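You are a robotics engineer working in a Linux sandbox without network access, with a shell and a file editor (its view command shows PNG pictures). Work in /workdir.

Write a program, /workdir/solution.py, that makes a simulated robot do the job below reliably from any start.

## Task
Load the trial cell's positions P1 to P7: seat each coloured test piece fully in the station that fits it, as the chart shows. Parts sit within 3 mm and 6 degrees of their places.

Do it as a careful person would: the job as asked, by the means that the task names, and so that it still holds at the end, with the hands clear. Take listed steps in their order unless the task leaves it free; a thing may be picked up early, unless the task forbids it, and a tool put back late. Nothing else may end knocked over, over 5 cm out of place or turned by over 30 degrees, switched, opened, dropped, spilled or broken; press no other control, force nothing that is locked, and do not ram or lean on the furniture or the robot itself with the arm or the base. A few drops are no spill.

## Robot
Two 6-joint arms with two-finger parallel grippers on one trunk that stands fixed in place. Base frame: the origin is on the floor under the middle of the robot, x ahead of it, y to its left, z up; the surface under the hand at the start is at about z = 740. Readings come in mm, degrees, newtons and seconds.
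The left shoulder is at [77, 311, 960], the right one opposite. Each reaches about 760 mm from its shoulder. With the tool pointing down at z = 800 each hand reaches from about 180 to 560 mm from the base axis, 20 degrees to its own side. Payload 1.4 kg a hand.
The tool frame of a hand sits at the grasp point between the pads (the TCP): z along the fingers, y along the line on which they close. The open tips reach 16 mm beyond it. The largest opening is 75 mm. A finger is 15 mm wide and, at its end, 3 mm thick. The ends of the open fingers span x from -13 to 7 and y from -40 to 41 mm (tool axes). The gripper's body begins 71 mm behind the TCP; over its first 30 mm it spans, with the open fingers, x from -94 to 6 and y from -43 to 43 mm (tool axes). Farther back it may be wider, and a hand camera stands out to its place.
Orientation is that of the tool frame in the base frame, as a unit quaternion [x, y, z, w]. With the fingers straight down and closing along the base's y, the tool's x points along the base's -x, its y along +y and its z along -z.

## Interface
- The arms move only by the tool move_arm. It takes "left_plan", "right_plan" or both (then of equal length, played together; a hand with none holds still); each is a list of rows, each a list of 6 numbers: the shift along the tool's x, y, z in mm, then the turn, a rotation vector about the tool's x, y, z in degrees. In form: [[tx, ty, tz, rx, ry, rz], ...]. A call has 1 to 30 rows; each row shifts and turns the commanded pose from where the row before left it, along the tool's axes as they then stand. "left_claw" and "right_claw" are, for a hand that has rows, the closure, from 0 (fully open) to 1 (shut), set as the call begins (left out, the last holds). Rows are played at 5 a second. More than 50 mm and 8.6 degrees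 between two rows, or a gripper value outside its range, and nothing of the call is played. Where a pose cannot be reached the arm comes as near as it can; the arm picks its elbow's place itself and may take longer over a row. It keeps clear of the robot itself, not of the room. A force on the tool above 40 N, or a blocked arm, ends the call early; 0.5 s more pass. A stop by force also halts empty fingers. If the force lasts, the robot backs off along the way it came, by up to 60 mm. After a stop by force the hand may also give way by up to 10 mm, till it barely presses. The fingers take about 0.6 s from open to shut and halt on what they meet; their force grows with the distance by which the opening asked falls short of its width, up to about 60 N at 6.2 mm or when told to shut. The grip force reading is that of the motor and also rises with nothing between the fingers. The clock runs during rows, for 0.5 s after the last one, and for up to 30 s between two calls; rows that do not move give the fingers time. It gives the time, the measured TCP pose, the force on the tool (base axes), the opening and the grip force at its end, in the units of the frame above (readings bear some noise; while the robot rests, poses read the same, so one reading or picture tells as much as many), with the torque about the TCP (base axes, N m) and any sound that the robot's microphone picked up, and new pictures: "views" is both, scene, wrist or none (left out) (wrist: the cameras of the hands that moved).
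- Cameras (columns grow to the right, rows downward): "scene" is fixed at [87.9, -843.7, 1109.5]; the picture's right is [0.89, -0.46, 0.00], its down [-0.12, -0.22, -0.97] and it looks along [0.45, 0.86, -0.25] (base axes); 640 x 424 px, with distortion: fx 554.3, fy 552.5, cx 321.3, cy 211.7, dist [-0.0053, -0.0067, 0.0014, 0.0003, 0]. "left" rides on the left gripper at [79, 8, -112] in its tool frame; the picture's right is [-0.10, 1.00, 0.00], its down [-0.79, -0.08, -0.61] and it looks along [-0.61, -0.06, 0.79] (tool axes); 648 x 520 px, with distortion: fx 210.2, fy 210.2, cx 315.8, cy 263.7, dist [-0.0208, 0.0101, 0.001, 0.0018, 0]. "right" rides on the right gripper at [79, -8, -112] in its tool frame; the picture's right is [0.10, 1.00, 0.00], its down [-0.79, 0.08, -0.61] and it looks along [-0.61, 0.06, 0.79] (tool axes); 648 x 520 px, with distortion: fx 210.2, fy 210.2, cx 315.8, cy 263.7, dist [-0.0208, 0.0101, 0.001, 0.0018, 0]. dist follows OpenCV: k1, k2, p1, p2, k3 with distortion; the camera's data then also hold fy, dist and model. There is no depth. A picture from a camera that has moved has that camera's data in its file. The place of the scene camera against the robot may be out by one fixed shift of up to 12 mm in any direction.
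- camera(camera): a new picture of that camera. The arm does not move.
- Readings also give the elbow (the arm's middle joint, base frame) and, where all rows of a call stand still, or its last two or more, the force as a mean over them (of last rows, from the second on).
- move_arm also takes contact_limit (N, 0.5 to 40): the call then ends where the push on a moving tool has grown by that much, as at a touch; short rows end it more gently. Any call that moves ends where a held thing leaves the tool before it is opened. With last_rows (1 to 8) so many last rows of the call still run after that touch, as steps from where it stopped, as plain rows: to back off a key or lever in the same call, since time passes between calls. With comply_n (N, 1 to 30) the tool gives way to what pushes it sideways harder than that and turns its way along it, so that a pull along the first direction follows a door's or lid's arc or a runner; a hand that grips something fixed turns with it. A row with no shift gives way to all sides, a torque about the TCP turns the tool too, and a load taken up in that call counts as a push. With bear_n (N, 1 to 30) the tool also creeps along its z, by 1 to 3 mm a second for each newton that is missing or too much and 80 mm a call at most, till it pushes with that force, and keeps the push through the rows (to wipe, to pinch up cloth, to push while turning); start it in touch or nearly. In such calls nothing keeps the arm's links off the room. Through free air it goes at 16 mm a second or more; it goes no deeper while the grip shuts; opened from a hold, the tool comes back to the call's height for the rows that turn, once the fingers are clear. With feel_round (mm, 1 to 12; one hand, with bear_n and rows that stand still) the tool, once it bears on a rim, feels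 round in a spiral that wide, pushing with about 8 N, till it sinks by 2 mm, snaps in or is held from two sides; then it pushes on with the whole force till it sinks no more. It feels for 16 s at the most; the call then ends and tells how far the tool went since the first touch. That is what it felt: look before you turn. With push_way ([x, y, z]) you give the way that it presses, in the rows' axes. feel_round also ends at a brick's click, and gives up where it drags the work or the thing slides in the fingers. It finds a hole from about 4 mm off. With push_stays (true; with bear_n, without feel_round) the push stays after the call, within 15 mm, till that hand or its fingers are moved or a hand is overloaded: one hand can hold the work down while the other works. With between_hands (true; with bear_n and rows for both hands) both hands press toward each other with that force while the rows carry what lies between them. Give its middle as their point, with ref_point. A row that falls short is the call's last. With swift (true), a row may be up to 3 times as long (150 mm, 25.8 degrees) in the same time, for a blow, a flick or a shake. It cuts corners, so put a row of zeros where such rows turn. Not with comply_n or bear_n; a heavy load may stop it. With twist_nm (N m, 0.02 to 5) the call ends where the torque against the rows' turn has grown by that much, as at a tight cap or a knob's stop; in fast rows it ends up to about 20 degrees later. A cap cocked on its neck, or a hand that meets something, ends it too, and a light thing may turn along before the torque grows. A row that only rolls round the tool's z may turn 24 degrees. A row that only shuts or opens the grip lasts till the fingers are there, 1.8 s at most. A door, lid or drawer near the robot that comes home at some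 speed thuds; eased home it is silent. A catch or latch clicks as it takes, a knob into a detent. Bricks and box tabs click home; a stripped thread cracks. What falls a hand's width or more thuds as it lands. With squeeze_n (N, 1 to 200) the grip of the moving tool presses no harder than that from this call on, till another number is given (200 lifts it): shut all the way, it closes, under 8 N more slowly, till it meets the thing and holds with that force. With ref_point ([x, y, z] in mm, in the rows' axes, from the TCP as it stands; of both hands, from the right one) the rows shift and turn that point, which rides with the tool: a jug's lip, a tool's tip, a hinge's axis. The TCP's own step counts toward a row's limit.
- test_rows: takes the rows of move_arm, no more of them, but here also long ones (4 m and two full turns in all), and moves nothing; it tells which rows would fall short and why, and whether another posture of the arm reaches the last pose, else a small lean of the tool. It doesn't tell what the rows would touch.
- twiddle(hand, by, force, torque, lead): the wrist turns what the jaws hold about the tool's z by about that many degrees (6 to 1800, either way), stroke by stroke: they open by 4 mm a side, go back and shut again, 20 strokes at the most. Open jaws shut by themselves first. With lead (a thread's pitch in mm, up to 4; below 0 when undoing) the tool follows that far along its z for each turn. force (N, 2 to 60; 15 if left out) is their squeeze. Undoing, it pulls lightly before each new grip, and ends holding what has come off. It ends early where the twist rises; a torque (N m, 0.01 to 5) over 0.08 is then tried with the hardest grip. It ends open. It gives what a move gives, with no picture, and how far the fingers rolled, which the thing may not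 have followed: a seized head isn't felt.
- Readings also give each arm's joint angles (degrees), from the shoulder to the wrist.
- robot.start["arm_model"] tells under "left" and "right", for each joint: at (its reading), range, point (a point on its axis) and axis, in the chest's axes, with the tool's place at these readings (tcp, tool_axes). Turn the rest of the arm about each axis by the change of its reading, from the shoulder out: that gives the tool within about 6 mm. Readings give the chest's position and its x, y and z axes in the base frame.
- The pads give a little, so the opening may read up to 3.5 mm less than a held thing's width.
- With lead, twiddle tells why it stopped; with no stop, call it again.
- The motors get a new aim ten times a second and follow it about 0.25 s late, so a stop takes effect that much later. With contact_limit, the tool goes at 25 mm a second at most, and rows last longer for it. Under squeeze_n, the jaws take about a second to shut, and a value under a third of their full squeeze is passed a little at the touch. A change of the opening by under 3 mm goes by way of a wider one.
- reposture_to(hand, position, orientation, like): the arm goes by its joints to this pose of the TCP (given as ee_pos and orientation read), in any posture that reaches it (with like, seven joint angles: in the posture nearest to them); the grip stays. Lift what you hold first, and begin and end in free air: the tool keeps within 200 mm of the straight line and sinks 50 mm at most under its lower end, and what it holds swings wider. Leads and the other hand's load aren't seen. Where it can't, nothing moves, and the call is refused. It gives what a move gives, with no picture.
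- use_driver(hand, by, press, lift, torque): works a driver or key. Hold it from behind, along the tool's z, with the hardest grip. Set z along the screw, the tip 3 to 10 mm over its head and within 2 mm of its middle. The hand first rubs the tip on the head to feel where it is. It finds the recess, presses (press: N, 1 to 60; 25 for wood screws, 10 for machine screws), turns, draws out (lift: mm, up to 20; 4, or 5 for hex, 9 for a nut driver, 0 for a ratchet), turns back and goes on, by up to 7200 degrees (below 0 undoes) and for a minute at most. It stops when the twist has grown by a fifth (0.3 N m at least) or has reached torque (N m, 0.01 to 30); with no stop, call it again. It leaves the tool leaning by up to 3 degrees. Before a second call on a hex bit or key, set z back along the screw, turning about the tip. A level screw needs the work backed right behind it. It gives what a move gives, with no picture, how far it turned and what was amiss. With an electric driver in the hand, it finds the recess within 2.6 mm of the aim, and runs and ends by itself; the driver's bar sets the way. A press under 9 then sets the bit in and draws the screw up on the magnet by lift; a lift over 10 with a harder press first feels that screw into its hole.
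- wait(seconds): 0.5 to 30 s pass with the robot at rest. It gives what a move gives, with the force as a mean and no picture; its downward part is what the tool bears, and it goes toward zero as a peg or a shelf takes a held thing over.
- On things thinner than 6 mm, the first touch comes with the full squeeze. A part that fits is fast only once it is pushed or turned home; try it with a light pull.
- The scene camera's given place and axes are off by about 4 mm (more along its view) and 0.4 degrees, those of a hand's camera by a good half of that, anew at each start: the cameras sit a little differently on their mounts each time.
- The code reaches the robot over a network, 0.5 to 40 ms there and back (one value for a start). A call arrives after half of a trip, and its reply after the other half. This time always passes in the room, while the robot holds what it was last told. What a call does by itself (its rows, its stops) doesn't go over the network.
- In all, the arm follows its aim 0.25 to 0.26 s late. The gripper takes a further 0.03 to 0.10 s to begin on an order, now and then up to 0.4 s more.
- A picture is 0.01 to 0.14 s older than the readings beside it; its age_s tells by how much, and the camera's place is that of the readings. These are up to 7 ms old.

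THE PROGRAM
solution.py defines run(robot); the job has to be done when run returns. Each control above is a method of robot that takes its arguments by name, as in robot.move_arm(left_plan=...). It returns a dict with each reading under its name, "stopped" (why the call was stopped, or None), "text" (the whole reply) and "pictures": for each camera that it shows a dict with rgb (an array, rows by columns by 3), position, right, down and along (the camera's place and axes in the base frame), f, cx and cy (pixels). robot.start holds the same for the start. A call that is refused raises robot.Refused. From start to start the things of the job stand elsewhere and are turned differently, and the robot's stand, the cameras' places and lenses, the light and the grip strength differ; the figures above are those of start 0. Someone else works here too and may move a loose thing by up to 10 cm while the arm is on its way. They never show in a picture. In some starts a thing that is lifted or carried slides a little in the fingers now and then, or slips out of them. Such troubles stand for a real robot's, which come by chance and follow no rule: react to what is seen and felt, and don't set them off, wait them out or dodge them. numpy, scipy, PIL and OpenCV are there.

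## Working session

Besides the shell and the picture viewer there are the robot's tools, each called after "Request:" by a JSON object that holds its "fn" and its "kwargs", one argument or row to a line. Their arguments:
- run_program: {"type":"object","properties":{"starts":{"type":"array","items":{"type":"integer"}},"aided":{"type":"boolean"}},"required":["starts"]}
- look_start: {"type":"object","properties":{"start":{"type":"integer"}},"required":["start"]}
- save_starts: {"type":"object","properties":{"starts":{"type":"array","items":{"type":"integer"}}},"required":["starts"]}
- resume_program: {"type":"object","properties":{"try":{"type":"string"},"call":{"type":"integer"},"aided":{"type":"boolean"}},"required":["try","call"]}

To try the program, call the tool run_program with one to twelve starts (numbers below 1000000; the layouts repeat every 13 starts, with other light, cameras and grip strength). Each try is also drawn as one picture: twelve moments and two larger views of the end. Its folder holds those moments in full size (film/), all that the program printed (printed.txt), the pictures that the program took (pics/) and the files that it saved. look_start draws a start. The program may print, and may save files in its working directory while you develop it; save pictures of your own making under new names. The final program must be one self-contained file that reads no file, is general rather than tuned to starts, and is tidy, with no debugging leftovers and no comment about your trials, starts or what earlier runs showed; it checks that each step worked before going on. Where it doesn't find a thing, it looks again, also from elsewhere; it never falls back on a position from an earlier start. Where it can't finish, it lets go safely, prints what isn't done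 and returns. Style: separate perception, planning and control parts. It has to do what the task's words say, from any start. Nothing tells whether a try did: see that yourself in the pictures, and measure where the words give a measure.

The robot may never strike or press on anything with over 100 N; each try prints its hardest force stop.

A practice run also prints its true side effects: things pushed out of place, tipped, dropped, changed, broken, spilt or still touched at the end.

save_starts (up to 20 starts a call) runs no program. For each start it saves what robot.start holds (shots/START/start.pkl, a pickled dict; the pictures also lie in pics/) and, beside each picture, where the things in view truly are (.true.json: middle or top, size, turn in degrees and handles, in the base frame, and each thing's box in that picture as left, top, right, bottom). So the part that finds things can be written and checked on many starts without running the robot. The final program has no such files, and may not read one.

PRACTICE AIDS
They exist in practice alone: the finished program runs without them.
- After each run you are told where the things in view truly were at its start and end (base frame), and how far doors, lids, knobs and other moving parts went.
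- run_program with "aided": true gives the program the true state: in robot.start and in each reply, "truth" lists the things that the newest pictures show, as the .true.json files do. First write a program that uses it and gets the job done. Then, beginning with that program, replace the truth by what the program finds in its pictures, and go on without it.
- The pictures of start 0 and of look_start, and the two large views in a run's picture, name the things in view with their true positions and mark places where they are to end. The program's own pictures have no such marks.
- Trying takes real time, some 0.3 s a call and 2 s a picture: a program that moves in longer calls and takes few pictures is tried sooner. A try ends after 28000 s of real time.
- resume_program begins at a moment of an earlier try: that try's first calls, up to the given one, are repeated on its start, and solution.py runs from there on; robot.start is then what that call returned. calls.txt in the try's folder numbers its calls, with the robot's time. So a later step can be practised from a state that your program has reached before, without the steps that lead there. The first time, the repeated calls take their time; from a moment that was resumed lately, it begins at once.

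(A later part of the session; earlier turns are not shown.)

```bash
cd /workdir; cat src/50_control.py src/55_hand.py src/60_job.py
```

```text
# ========================================================================================= control

STICKING = np.array([.55, 1.8, 1.3, 1.05, 1., .8])    # how far a command must lead each joint to start it
SLIDING = np.array([.35, 1.65, 1., 1., .75, .75])     # and to keep it going
SHAKE = STICKING * [1, 1, -1, 1, 1, 1]
STILL = [0.] * 6


class Mishap(Exception):
    """A step did not go as planned; the job looks again and goes on from what it finds."""


def rows_between(poses):
    """Rows for move_arm that lead through these tool poses, each within a row's limits."""
    rows = []
    for step in inv(poses[:-1]) @ poses[1:]:
        change = vector_of(step)
        count = int(max(norm(change[:3]) / 49, norm(change[3:]) / 8.4)) + 1
        parts = pose_of(np.arange(count + 1)[:, None] / count * change)
        rows += vector_of(inv(parts[:-1]) @ parts[1:]).tolist()
    return rows


def resampled(path, costs, parts):
    """Points at these fractions of a path, measured by the costs of its steps."""
    way = np.r_[0, np.cumsum(costs + 1e-9)]
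    return np.stack([np.interp(parts * way[-1], way, column) for column in path.T], -1)


class Arm:
    """One soft arm, driven by its joint readings against the friction in its joints."""

    def __init__(self, robot, hand):
        self.robot, self.hand = robot, hand
        self.read(robot.start)
        self.command = self.joints.copy()
        self.droop = np.array([0, .15, .45, -.12, 0, 0])   # where the joints come to rest, from the command
        self.gripped = None                                # the opening at which a piece was taken

    @property
    def lag(self):
        return np.clip(self.joints - self.command, -1.5 * STICKING, 1.5 * STICKING)

    def read(self, reply):
        tool = shift(*reply[f"{self.hand}_ee_pos"])
        tool[:3, :3] = Rotation.from_quat(reply[f"{self.hand}_orientation"]).as_matrix()
        coarse = np.delete(reply[f"{self.hand}_joint angles"], 2)
        fine = joints_for(self.hand, tool)
        self.joints = fine if np.abs(fine - coarse).max() < .5 else coarse
        self.opening = reply[f"{self.hand}_gripper_width"]
        self.reply = reply

    def send(self, rows, **options):
        for first in range(0, len(rows), 30):
            self.read(self.robot.move_arm(**{f"{self.hand}_plan": rows[first:first + 30]}, **options))
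            dbg("sent", self)
            if self.reply["stopped"]:
                reason = self.reply["stopped"]
                self.take_over()
                raise Mishap(f"the {self.hand} arm was stopped: {reason}")
        if self.gripped is not None and self.opening < self.gripped / 2:
            raise Mishap(f"the {self.hand} hand has lost its piece")

    def take_over(self):
        """Makes the command known again after a call that ended early."""
        self.command = self.joints.copy()
        try:
            self.read(self.robot.reposture_to(hand=self.hand, position=self.reply[f"{self.hand}_ee_pos"],
                                              orientation=self.reply[f"{self.hand}_orientation"]))
        except self.robot.Refused:
            pass

    def play(self, commands):
        commands = np.clip(np.vstack([self.command, commands]), JOINT_RANGE[0] - [0, 0, 4, 0, 0, 0], JOINT_RANGE[1])
        self.command = commands[-1]
        self.send(rows_between(tool_at(self.hand, commands)))

    def follow(self, path, speed=1.):
        """Goes along a joint path, with the commands leading by what friction takes."""
        steps = np.diff(tool_at(self.hand, path)[:, :3, 3], axis=0)
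        costs = np.maximum(norm(steps, axis=1) / 30, norm(np.diff(path, axis=0), axis=1) / 5.5) / speed
        count = int(costs.sum()) + 4
        pace = np.minimum(np.minimum(np.arange(count) + 1, np.arange(count)[::-1] + .5), 3)
        aims = resampled(path, costs, np.r_[0, np.cumsum(pace)] / pace.sum())
        ways = np.clip(np.diff(aims, axis=0) / (.03 * pace[:, None]), -1, 1)
        commands = aims[1:] - self.droop + ways * SLIDING
        self.play(np.vstack([commands, commands[-1]]))
        dbg("follow", self, path[-1], ways[-1])

    def creep(self, path, strength, calming=8):
        """Goes along a joint path, a point a row, with a dying shake that frees the joints from friction."""
        aims = np.vstack([path, np.repeat(path[-1:], calming, 0)])
        sizes = np.r_[np.full(len(path), strength), np.linspace(strength, .55, calming + 1)[1:]]
        beats = sizes * (-1) ** (np.arange(len(aims)) // 2)
        self.play(np.vstack([aims + beats[:, None] * SHAKE, aims[-1]]) - self.droop)
        dbg("creep", self, path, strength)

    def settle(self, joints):
        """Comes to rest at these joint angles, in free air."""
        self.creep(joints[None], 1.25, 11)
        self.droop += .4 * np.clip(self.joints - joints, -.6, .6)

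    def relax(self):
        """Stops pressing, without moving."""
        self.play(self.joints[None] - self.droop)

    def open(self, opening):
        self.gripped = None
        self.send([STILL], **{f"{self.hand}_claw": 1 - min(opening / FULL_OPENING, 1)})

    def grip(self):
        self.send([STILL], **{f"{self.hand}_claw": 1.})

    def picture(self):
        return self.robot.camera(camera=self.hand)["pictures"][self.hand]


class Hand:
    """An arm that works in the cell's frame, guided by its camera."""

    def __init__(self, arm, observer, planner):
        self.name, self.arm, self.observer, self.planner = arm.hand, arm, observer, planner
        self.calibration = observer.calibration
        self.trim = np.zeros(6)     # what the last picture showed the calibration to be off by, here
        self.piece = self.held = None
        self.jaws = FULL_OPENING    # the opening with which the piece was taken

    @property
    def tool(self):
        return self.calibration.tool(self.name, self.arm.joints + self.trim, self.arm.lag)

    def look(self, touching=False):
        view = self.observer.hand_view(self.name, self.arm.picture(), self.piece, self.held, not touching)
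        seen = joints_for(self.name, self.calibration.cell @ view.pose @ inv(self.observer.mounts[self.name]))
        self.trim = np.nan_to_num(seen - self.arm.joints - self.calibration.joint_error(self.name, self.arm.joints, self.arm.lag))
        return view

    # ---- moves

    def line_to(self, tool, step):
        path = self.planner.line(self.name, self.tool, tool, step) - self.trim
        if joint_room(path).min() < -1e-3:
            raise Mishap(f"the {self.name} hand cannot reach its aim")
        return path

    def travel_to_joints(self, joints, margin=TRAVEL_CLEARANCE):
        self.trim = np.zeros(6)
        if np.abs(joints - self.arm.joints).max() > 2:
            self.arm.follow(self.planner.route(self.name, self.arm.joints, joints, self.arm.opening, self.piece,
                                               self.held, margin))

    def travel(self, tool, margin=TRAVEL_CLEARANCE):
        self.travel_to_joints(self.calibration.readings_for(self.name, tool), margin)

    def park(self):
        self.travel_to_joints(PARKED)

    def stride(self, tool):
        """Goes straight to a pose, to a few millimetres."""
        self.arm.follow(self.line_to(tool, 8.), .5)

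    def settle(self, tool):
        """Goes straight to a pose in free air, to about a millimetre."""
        if norm(tool[:3, 3] - self.tool[:3, 3]) > 12:
            self.stride(tool)
        self.arm.settle(self.line_to(tool, 100.)[-1])

    def creep(self, tool, step=2., strength=1.05):
        """Goes slowly and straight to a pose, giving way to what it meets."""
        self.arm.creep(self.line_to(tool, step)[1:], strength)

    def withdraw(self, distance, upward=UP):
        """Draws the hand straight up, as far as the arm allows."""
        tool = self.tool
        path = self.planner.line(self.name, tool, moved(tool, distance * way_out(tool, upward))) - self.trim
        path = path[:1 + np.cumprod(joint_room(path[1:]) > 0).sum()]
        if len(path) > 1:
            self.arm.follow(path, .5)

    # ---- picking

    def sight(self, piece, reference):
        """Looks at the piece that the hand is about to take; its pose, turned like the reference."""
        view = self.look()
        sighting = self.observer.spot(view, piece)
        if sighting is None:
            raise Mishap(f"the {piece.name} is no longer where it was")
        self.observer.note(piece, sighting)
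        return nearest_equivalent(piece, sighting.pose, reference)

    def pick(self, piece, plan):
        """Comes down on a piece from the hover over it, takes it and lifts it."""
        pose = self.observer.places[piece]
        relative, upward = inv(pose) @ plan.tool, way_out(plan.tool, UP)
        leeway = np.array([3., min(4., plan.pinch.room / 4), 2.5])
        top = carry(pose, piece.shape.corners)[:, Z].max()
        for height, tries in ((top - plan.tool[Z, 3] + FINGER_TIP + 8, 3), (0, 4)):
            for attempt in range(tries):
                aim = moved(pose @ relative, height * upward)
                if height:
                    self.settle(aim)
                else:
                    self.creep(aim, 3.)
                previous, pose = pose, self.sight(piece, pose)
                if norm(pose[:3, 3] - previous[:3, 3]) > 12:
                    raise Mishap(f"the {piece.name} has moved")
                miss = vector_of(inv(moved(pose @ relative, height * upward)) @ self.tool)
                dbg("pick", piece, height, miss)
                if (np.abs(miss[:3]) < leeway * [1 + height / 20, 1, 1 + height / 20]).all() and norm(miss[3:]) < 4:
                    break
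        before = inv(self.tool) @ pose
        self.arm.grip()
        dbg("gripped", self, piece, plan, before)
        if not .6 * plan.pinch.width < self.arm.opening < plan.pinch.width + 6:
            raise Mishap(f"the jaws did not close on the {piece.name}")
        self.piece, self.jaws, self.arm.gripped = piece, plan.pinch.opening, self.arm.opening
        self.held = squared_up(piece, before, plan.pinch)
        self.observer.forget(piece)
        self.withdraw(HOVER)
        self.feel_hold(self.look(), [moved(before, [0, -before[Y, 3], 0])])

    def feel_hold(self, view, guesses=()):
        """Measures how the piece sits in the jaws."""
        held = self.observer.held_pose(view, self.name, self.piece, [self.held, *guesses])
        if held is not None:
            self.held = held
        return held is not None

    # ---- placing

    def miss(self, goal):
        """Shift and turn of the held piece from a goal, in the goal's axes, at the piece's lower end."""
        foot = shift(z=self.piece.shape.corners[:, Z].min() * np.sign((goal[:3, Z] @ UP)))
        return vector_of(inv(goal @ foot) @ self.tool @ self.held @ foot)

    def line_up(self, goal, tolerance):
        """Brings the held piece to a pose in free air."""
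        for attempt in range(6):
            self.settle(goal @ inv(self.held))
            self.feel_hold(self.look())
            miss = self.miss(goal)
            dbg("line_up", self, miss)
            slack = tolerance * (1 + attempt / 4)
            if norm(miss[:2]) < slack and norm(miss[3:]) < slack and abs(miss[Z]) < 4:
                return

    def come_over(self, goal, height, upward):
        """Carries the piece over its goal; returns the like pose that suits the way it is held."""
        for _ in range(3):
            pose = self.planner.plan_placing(self.name, self.piece, self.held, self.jaws, goal)
            if pose is None:
                raise Mishap(f"the {self.piece.name} cannot be placed as it is held")
            planned = self.held
            self.travel(moved(pose, height * upward) @ inv(planned))
            self.feel_hold(self.look())
            slide = vector_of(inv(planned) @ self.held)
            if norm(slide[:3]) < 4 and norm(slide[3:]) < 5:
                break
        return pose

    def let_go(self, upward):
        piece, pose = self.piece, self.tool @ self.held
        self.arm.relax()
        self.arm.open(self.jaws)
        self.piece = self.held = None
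        self.observer.places[piece] = pose
        self.creep(moved(self.tool, 15 * way_out(self.tool, upward)), 4.)
        self.withdraw(35, upward)

    def put_down(self, goal):
        """Stands the held piece on the table."""
        pose = self.come_over(goal, HOVER, UP)
        self.line_up(moved(pose, 10 * UP), 2.5)
        self.creep(moved(pose, -4 * UP) @ inv(self.held))
        self.let_go(UP)

    def insert(self):
        """Puts the held piece into its station, pushes it home and lets go."""
        piece, axis = self.piece, self.piece.seat[:3, Z]
        seat = self.come_over(None, piece.stroke + 30, axis)

        def over_seat(height):
            return moved(seat, height * axis)

        def height_now():
            self.feel_hold(self.look(touching=True))
            dbg("inside", self, self.miss(seat))
            return ((self.tool @ self.held)[:3, 3] - seat[:3, 3]) @ axis

        for _ in range(6):
            self.line_up(over_seat(piece.stroke + MOUTH_GAP), .8)
            self.creep(over_seat(piece.stroke - 10) @ inv(self.held), 1.5)
            if height_now() < piece.stroke - 4:
                break
            self.creep(over_seat(piece.stroke + MOUTH_GAP) @ inv(self.held), 4.)
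        else:
            raise Mishap(f"the {piece.name} does not go into its station")
        for push in (6, 12, 20):
            self.creep(over_seat(-push) @ inv(self.held), 2.)
            if height_now() < 1.5:
                break
        self.let_go(axis)


# ============================================================================================= job

SEATED = 1.8    # height over its seat up to which a piece counts as home


class Job:
    def __init__(self, robot):
        self.robot = robot
        arms = {hand: Arm(robot, hand) for hand in SIDES}
        self.observer = Observer(robot.start, arms)
        self.places = self.observer.places
        self.planner = Planner(self.observer.calibration, self.places)
        self.hands = {hand: Hand(arm, self.observer, self.planner) for hand, arm in arms.items()}
        self.seated = []

    @property
    def loose(self):
        return [piece for piece in PIECES if piece not in self.seated]

    def use(self, name):
        """Hands the work to one arm; the other one goes out of its way."""
        self.hands[other_hand(name)].park()
        return self.hands[name]

    def scene_view(self):
        return self.observer.scene_view(self.robot.camera(camera="scene")["pictures"]["scene"])

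    def look_at(self, name, target, distance, turn=0., lean=20.):
        """A view of a point from one hand, or None if the arm cannot get one."""
        tool = self.planner.viewpoint(name, target, distance, turn, lean)
        if tool is None:
            return None
        hand = self.use(name)
        hand.travel(tool, 50.)
        return hand.look()

    def survey(self):
        """Finds the cell, calibrates each arm on it and notes where the pieces stand."""
        pictures = self.robot.start["pictures"]
        self.observer.guess_cell([self.observer.view(name, picture) for name, picture in pictures.items()])
        for name in SIDES:
            self.observer.hand_view(name, pictures[name])
        for name, side in SIDES.items():
            for target, turn, lean in (((110, 0, 0), 0, 35), ((-40, 150 * side, 0), 50 * side, 10),
                                       ((30, 330 * side, 0), -40 * side, 25)):
                view = self.look_at(name, target, 220, turn, lean)
                if view and self.observer.knows(name):
                    self.observer.take_note(view, PIECES, anywhere=True)
        self.planner.hands = [name for name in SIDES if self.observer.knows(name)]
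        dbg("surveyed", self)

    def search(self, piece):
        """Looks for a piece whose place is not known."""
        targets = [(x, y, 0) for y in (0, 250, -250, 480, -480) for x in (30, -180)]
        self.observer.take_note(self.scene_view(), [piece], anywhere=True)
        for target in targets:
            for name in self.planner.hands:
                if piece in self.places:
                    return True
                view = self.look_at(name, target, 200)
                if view:
                    self.observer.take_note(view, [piece], anywhere=True)
        return piece in self.places

    def approach(self, piece):
        """Brings a hand over a piece, wherever that has got to meanwhile; returns the plan for it."""
        plan = self.planner.plan_transfer(piece)
        for _ in range(6):
            if plan is None:
                raise Mishap(f"no grip reaches the {piece.name}")
            dbg("plan", self, piece, plan)
            hand, planned = self.use(plan.hand), self.places[piece]
            hand.travel(moved(plan.tool, HOVER * way_out(plan.tool, UP)))
            hand.arm.open(plan.pinch.opening)
            view = hand.look()
            self.observer.take_note(view, [other for other in self.loose if other is not piece and other in self.places])
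            sighting = self.observer.spot(view, piece)
            if sighting is None:
                self.observer.forget(piece)
                raise Mishap(f"the {piece.name} is not where it was")
            self.observer.note(piece, sighting)
            change = sighting.pose @ inv(nearest_equivalent(piece, planned, sighting.pose))
            adapted = change @ plan.tool
            if norm(adapted[:3, 3] - plan.tool[:3, 3]) < 10 and norm(vector_of(change)[3:]) < 8:
                plan.tool = adapted
                if self.planner.still_good(plan, piece):
                    return plan
            plan = self.planner.plan_transfer(piece)
        raise Mishap(f"the {piece.name} does not stay put")

    def transfer(self, piece):
        plan = self.approach(piece)
        hand = self.hands[plan.hand]
        hand.pick(piece, plan)
        if plan.goal is None:
            hand.insert()
            pose = self.observer.station_pose(hand.look(), piece)
            if pose is not None:
                self.places[piece] = pose
                self.seated.append(piece)
        else:
            hand.put_down(plan.goal)
            self.observer.take_note(hand.look(), [piece])

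    def recover(self):
        for hand in self.hands.values():
            if hand.piece is not None:
                piece = hand.piece
                hand.piece = hand.held = None
                self.observer.forget(piece)
                hand.arm.open(hand.jaws)
                hand.withdraw(HOVER)

    def load(self, piece):
        for _ in range(5):
            if piece in self.seated:
                return
            try:
                if piece not in self.places and not self.search(piece):
                    return
                self.transfer(piece)
            except Mishap as mishap:
                print(mishap)
                self.recover()

    def run(self):
        self.survey()
        for piece in PIECES:
            self.load(piece)
        for hand in self.hands.values():
            hand.park()


def run(robot):
    dbg("start", robot)
    Job(robot).run()
```

```bash
cd /workdir; cat dev/hooks.py dev/build.py dev/look.py; ls runs runs/010_start5 runs/010_start5/dbg | head -150
```

```text
import os,pickle,time,atexit,traceback
cv2.setNumThreads(1)
np.set_printoptions(precision=1,suppress=True,linewidth=170)
_S=dict(t=0,n=0,log=[],views=0,robot=None)
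def _out(*a):
    with open('log.txt','a') as f: print(f"{_S['t']:6.1f}",*a,file=f)
def _rec(*a):
    with open('rec.pkl','ab') as f: pickle.dump((_S['t'],)+a,f)
def _crop(view,piece,pose,tag):
    """pose: piece in cell"""
    uv=view.project(pose[None,:3,3])[0];r=int(np.clip(55*view.focal[0]/max(norm(pose[:3,3]-view.pose[:3,3]),60),25,90))
    k=300/(2*r);M=np.array([[k,0,150-k*uv[0]],[0,k,150-k*uv[1]]])
    im=cv2.warpAffine(view.image,M,(300,300),flags=cv2.INTER_CUBIC).clip(0,255);im=(255*(im/255)**.7).astype(np.uint8)
    for shape,P,col in((CELL,EYE,(0,255,255)),(piece.shape,pose,(0,255,0) if piece.hue!=135 else (255,0,0))):
        pts=shape.edges_seen_from((inv(P)@view.pose)[:3,3])[0];loc=carry(inv(view.pose)@P,pts);ok=view.shows(loc)
        for s in list(view.robot)+([x.placed(inv(view.pose)@pose) for x in piece.shape.solids] if shape is CELL else []): ok&=~s.hides(np.zeros(3),loc)
        for p in view.pixels(loc[ok])*k+M[:,2]:
            if np.abs(p).max()<400: cv2.circle(im,tuple((p*8).astype(int)),4,col,-1,cv2.LINE_AA,3)
    cv2.putText(im,f"{_S['views']} {tag}",(3,14),0,.45,(255,255,0));os.makedirs('dbg',exist_ok=True)
    _S['n']+=1;cv2.imwrite(f"dbg/{_S['n']:03d}_v{_S['views']}_{tag.split()[0]}_{piece.name.split()[-1]}.jpg",im[...,::-1])
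def dbg(kind,*a):
    if kind=='start': _S['robot']=a[0];return
    if _S['robot'] is None: return
    if kind=='sent':
        arm=a[0];_S['t']=arm.reply['t']
        if arm.reply['stopped']: _out('STOP',arm.reply['text'][:400])
    elif kind=='mount': _out('mount',vector_of(a[0].change),round(a[0].quality,2))
    elif kind=='view':
        ob,hand,view,fit,exp,pic=a;_S['views']+=1;arm=ob.arms[hand]
        _out(f"v{_S['views']} {hand[0]} q{fit.quality:.2f} n{fit.count}",vector_of(fit.change),'' if view.registered else 'UNREG')
        _rec('view',_S['views'],hand,{**{k:v for k,v in pic.items() if k!='rgb'},'png':cv2.imencode('.png',pic['rgb'])[1]},ob.whites[hand],exp@inv(fit.change) if view.registered else exp,fit.information,view.registered,ob.mounts[hand],arm.joints,arm.command,arm.opening,{p.name:v for p,v in ob.places.items()},ob.calibration.values)
    elif kind=='spot':
        view,piece,s=a
        if s is not None and s.grain<1.1: _crop(view,piece,s.pose,f'spot {s.score:.2f}');_out('  spot',piece.name,f'{s.score:.2f}',vector_of(s.pose));_rec('spot',_S['views'],piece.name,s.pose,s.score)
    elif kind=='held':
        ob,view,hand,piece,g,(q,held)=a;P=view.pose@inv(ob.mounts[hand])@held
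        _crop(view,piece,P,f'held {q:.2f}');_out(f'  held q{q:.2f} chg',vector_of(held@inv(g[0])));_rec('held',_S['views'],piece.name,held,g[0],q)
    elif kind=='station':
        view,piece,pose,fit=a;_crop(view,piece,pose,f'station {fit.quality:.2f}');_out('  STATION',piece.name,f'q{fit.quality:.2f} n{fit.count}',vector_of(inv(piece.seat)@pose));_rec('station',_S['views'],piece.name,pose,fit.quality)
    elif kind=='follow':
        arm,aim,ways=a;_rec('follow',arm.hand,aim,ways,arm.joints,arm.command,arm.droop.copy(),arm.gripped)
    elif kind=='creep':
        arm,path,st=a;_rec('creep',arm.hand,path,st,arm.joints,arm.command,arm.droop.copy(),arm.gripped)
    elif kind=='pick': _out('  pick',a[0].name,f'h{a[1]:.0f}',a[2])
    elif kind=='gripped':
        hand,piece,plan,before=a;_out('GRIP',piece.name,hand.arm.opening,'want',plan.pinch.width,'at',before[:3,3]);_rec('gripped',piece.name,before,hand.arm.opening)
    elif kind in('line_up','inside'): _out(' ',kind,a[1],'F',a[0].arm.reply[a[0].name+'_wrist_force']);_rec(kind,a[0].piece.name,a[1])
    elif kind=='plan':
        job,piece,plan=a;_out('PLAN',piece.name,plan.hand,f'lean {np.degrees(np.arccos(-plan.tool[2,2])):.0f} w{plan.pinch.width:.0f} c{plan.cost:.1f}',plan.tool[:3,3],'->',None if plan.goal is None else plan.goal[:3,3])
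    elif kind=='surveyed':
        j=a[0];c=j.observer.calibration;_out('cell',c.values[:6],'L',c.values[6:15],'R',c.values[21:30])
        for p,s in j.observer.sightings.items(): _out('  ',p.name,(c.cell@s.pose)[:3,3],f'{s.score:.2f} {s.grain:.1f}')
    else: _out(kind,*a)
"""python3 dev/build.py [final] : src/*.py -> solution.py (dev: with hooks) and dev/sol.py"""
import glob,sys,re
src=''.join(open(f).read() for f in sorted(glob.glob('/workdir/src/*.py')))
dev=src+'\n\n'+open('/workdir/dev/hooks.py').read()
open('/workdir/dev/sol.py','w').write(dev)
if 'final' in sys.argv: open('/workdir/solution.py','w').write(''.join(l for l in src.splitlines(True) if not l.strip().startswith('dbg(')))
elif 'dev' in sys.argv: open('/workdir/solution.py','w').write(dev)
from cam import *
def virt(c,target,span,n=380,up=(0,0,1),pose=None):
    P=c.pose if pose is None else pose
    o=P[:3,3];z=np.array(target,float)-o;d=np.linalg.norm(z);z/=d
    x=np.cross(z,up);x/=np.linalg.norm(x);y=np.cross(z,x)
    g=((np.arange(n)+.5)/n-.5)*span
    U,V=np.meshgrid(g,g)
    uv=c.proj(o+z*d+U[...,None]*x+V[...,None]*y,P).astype(np.float32)
    im=cv2.remap(c.rgb,uv[...,0],uv[...,1],cv2.INTER_CUBIC)
    def pr(X):
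        X=X-o;w=X@z;return np.stack([X@x/w*d,X@y/w*d],-1)/span*n+n/2-.5
    return im,pr
def gamma(im,g=.6): return (255*(im/255.)**g).astype(np.uint8)
def sheet(ims,cols,out='../v/g.png'):
    ims=list(ims)
    while len(ims)%cols: ims.append(ims[0]*0)
    cv2.imwrite(out,np.vstack([np.hstack(ims[k:k+cols]) for k in range(0,len(ims),cols)])[...,::-1])
if __name__=='__main__':
    st,log=pickle.load(open('../runs/004_start10/log.pkl','rb'))
    S={1:(510,165,770),2:(610,108,810),3:(508,55,785),4:(607,-3,825),5:(505,-57,780),6:(604,-115,800),7:(502,-168,790)}
    L=[(1,25),(1,8),(2,6),(2,38),(3,10),(3,19),(4,55),(4,1),(5,55),(5,54),(5,14),(5,30),(6,27),(6,32),(7,42),(7,43)]
    ims=[]
    for s,i in L:
        im=gamma(virt(Cam(log[i][2]['pictures'][log[i][0]]),S[s],110)[0]);cv2.putText(im,f'P{s} {i}',(3,15),0,.5,(255,0,0));ims.append(im)
    sheet(ims,4)
runs:
002_start1
003_start10
004_start10
005_start10
007_start3
007_start5
008_start3
008_start5
008_start7
009_start3
009_start5
010_start4
010_start5

runs/010_start5:
calls.txt
dbg
film
film.png
log.txt
pics
printed.txt
rec.pkl
solution.py

runs/010_start5/dbg:
001_v9_spot_slug.jpg
002_v10_spot_slug.jpg
003_v11_spot_slug.jpg
004_v12_held_slug.jpg
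005_v13_held_slug.jpg
006_v14_held_slug.jpg
007_v15_held_slug.jpg
008_v16_held_slug.jpg
009_v17_held_slug.jpg
010_v18_held_slug.jpg
011_v19_held_slug.jpg
012_v20_held_slug.jpg
013_v21_held_slug.jpg
014_v22_held_slug.jpg
015_v23_held_slug.jpg
016_v24_held_slug.jpg
017_v25_held_slug.jpg
018_v26_held_slug.jpg
019_v27_held_slug.jpg
020_v28_held_slug.jpg
021_v29_held_slug.jpg
022_v30_station_slug.jpg
023_v31_spot_bush.jpg
024_v31_spot_block.jpg
025_v32_spot_block.jpg
026_v33_spot_block.jpg
027_v35_spot_bush.jpg
028_v35_spot_block.jpg
029_v36_spot_block.jpg
030_v37_spot_block.jpg
031_v38_held_block.jpg
032_v39_held_block.jpg
033_v40_held_block.jpg
034_v41_held_block.jpg
035_v42_held_block.jpg
036_v43_held_block.jpg
037_v44_held_block.jpg
038_v45_held_block.jpg
039_v46_held_block.jpg
040_v47_held_block.jpg
041_v48_held_block.jpg
042_v49_held_block.jpg
043_v50_station_block.jpg
044_v51_spot_bush.jpg
045_v52_spot_bush.jpg
046_v53_spot_bush.jpg
047_v54_spot_bush.jpg
048_v55_spot_bush.jpg
049_v56_spot_bush.jpg
050_v57_held_bush.jpg
051_v58_held_bush.jpg
052_v59_held_bush.jpg
053_v60_held_bush.jpg
054_v61_held_bush.jpg
055_v62_held_bush.jpg
056_v63_held_bush.jpg
057_v64_held_bush.jpg
058_v65_held_bush.jpg
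059_v66_held_bush.jpg
060_v67_station_bush.jpg
061_v68_spot_shaft.jpg
062_v68_spot_plug.jpg
063_v69_spot_plug.jpg
064_v70_spot_plug.jpg
065_v71_spot_plug.jpg
066_v72_spot_plug.jpg
067_v73_spot_plug.jpg
068_v74_spot_plug.jpg
069_v75_held_plug.jpg
070_v76_held_plug.jpg
071_v77_held_plug.jpg
072_v78_held_plug.jpg
073_v79_held_plug.jpg
074_v80_held_plug.jpg
075_v81_held_plug.jpg
076_v82_held_plug.jpg
077_v83_held_plug.jpg
078_v84_held_plug.jpg
079_v85_held_plug.jpg
080_v86_held_plug.jpg
081_v87_held_plug.jpg
082_v88_held_plug.jpg
083_v89_held_plug.jpg
084_v90_held_plug.jpg
085_v91_held_plug.jpg
086_v92_held_plug.jpg
087_v93_held_plug.jpg
088_v94_held_plug.jpg
089_v95_held_plug.jpg
090_v96_held_plug.jpg
091_v97_held_plug.jpg
092_v98_held_plug.jpg
093_v99_held_plug.jpg
094_v100_held_plug.jpg
095_v101_held_plug.jpg
096_v102_held_plug.jpg
097_v103_held_plug.jpg
098_v104_held_plug.jpg
099_v105_station_plug.jpg
100_v106_spot_shaft.jpg
101_v107_spot_shaft.jpg
102_v108_spot_shaft.jpg
103_v109_spot_shaft.jpg
104_v110_spot_shaft.jpg
105_v112_spot_shaft.jpg
106_v113_spot_shaft.jpg
107_v115_spot_shaft.jpg
108_v116_spot_shaft.jpg
109_v117_spot_shaft.jpg
110_v118_spot_shaft.jpg
111_v119_held_shaft.jpg
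112_v120_held_shaft.jpg
113_v121_held_shaft.jpg
114_v122_held_shaft.jpg
115_v123_held_shaft.jpg
116_v124_held_shaft.jpg
117_v125_held_shaft.jpg
118_v126_held_shaft.jpg
119_v127_held_shaft.jpg
120_v128_held_shaft.jpg
121_v129_held_shaft.jpg
122_v130_held_shaft.jpg
123_v131_held_shaft.jpg
```

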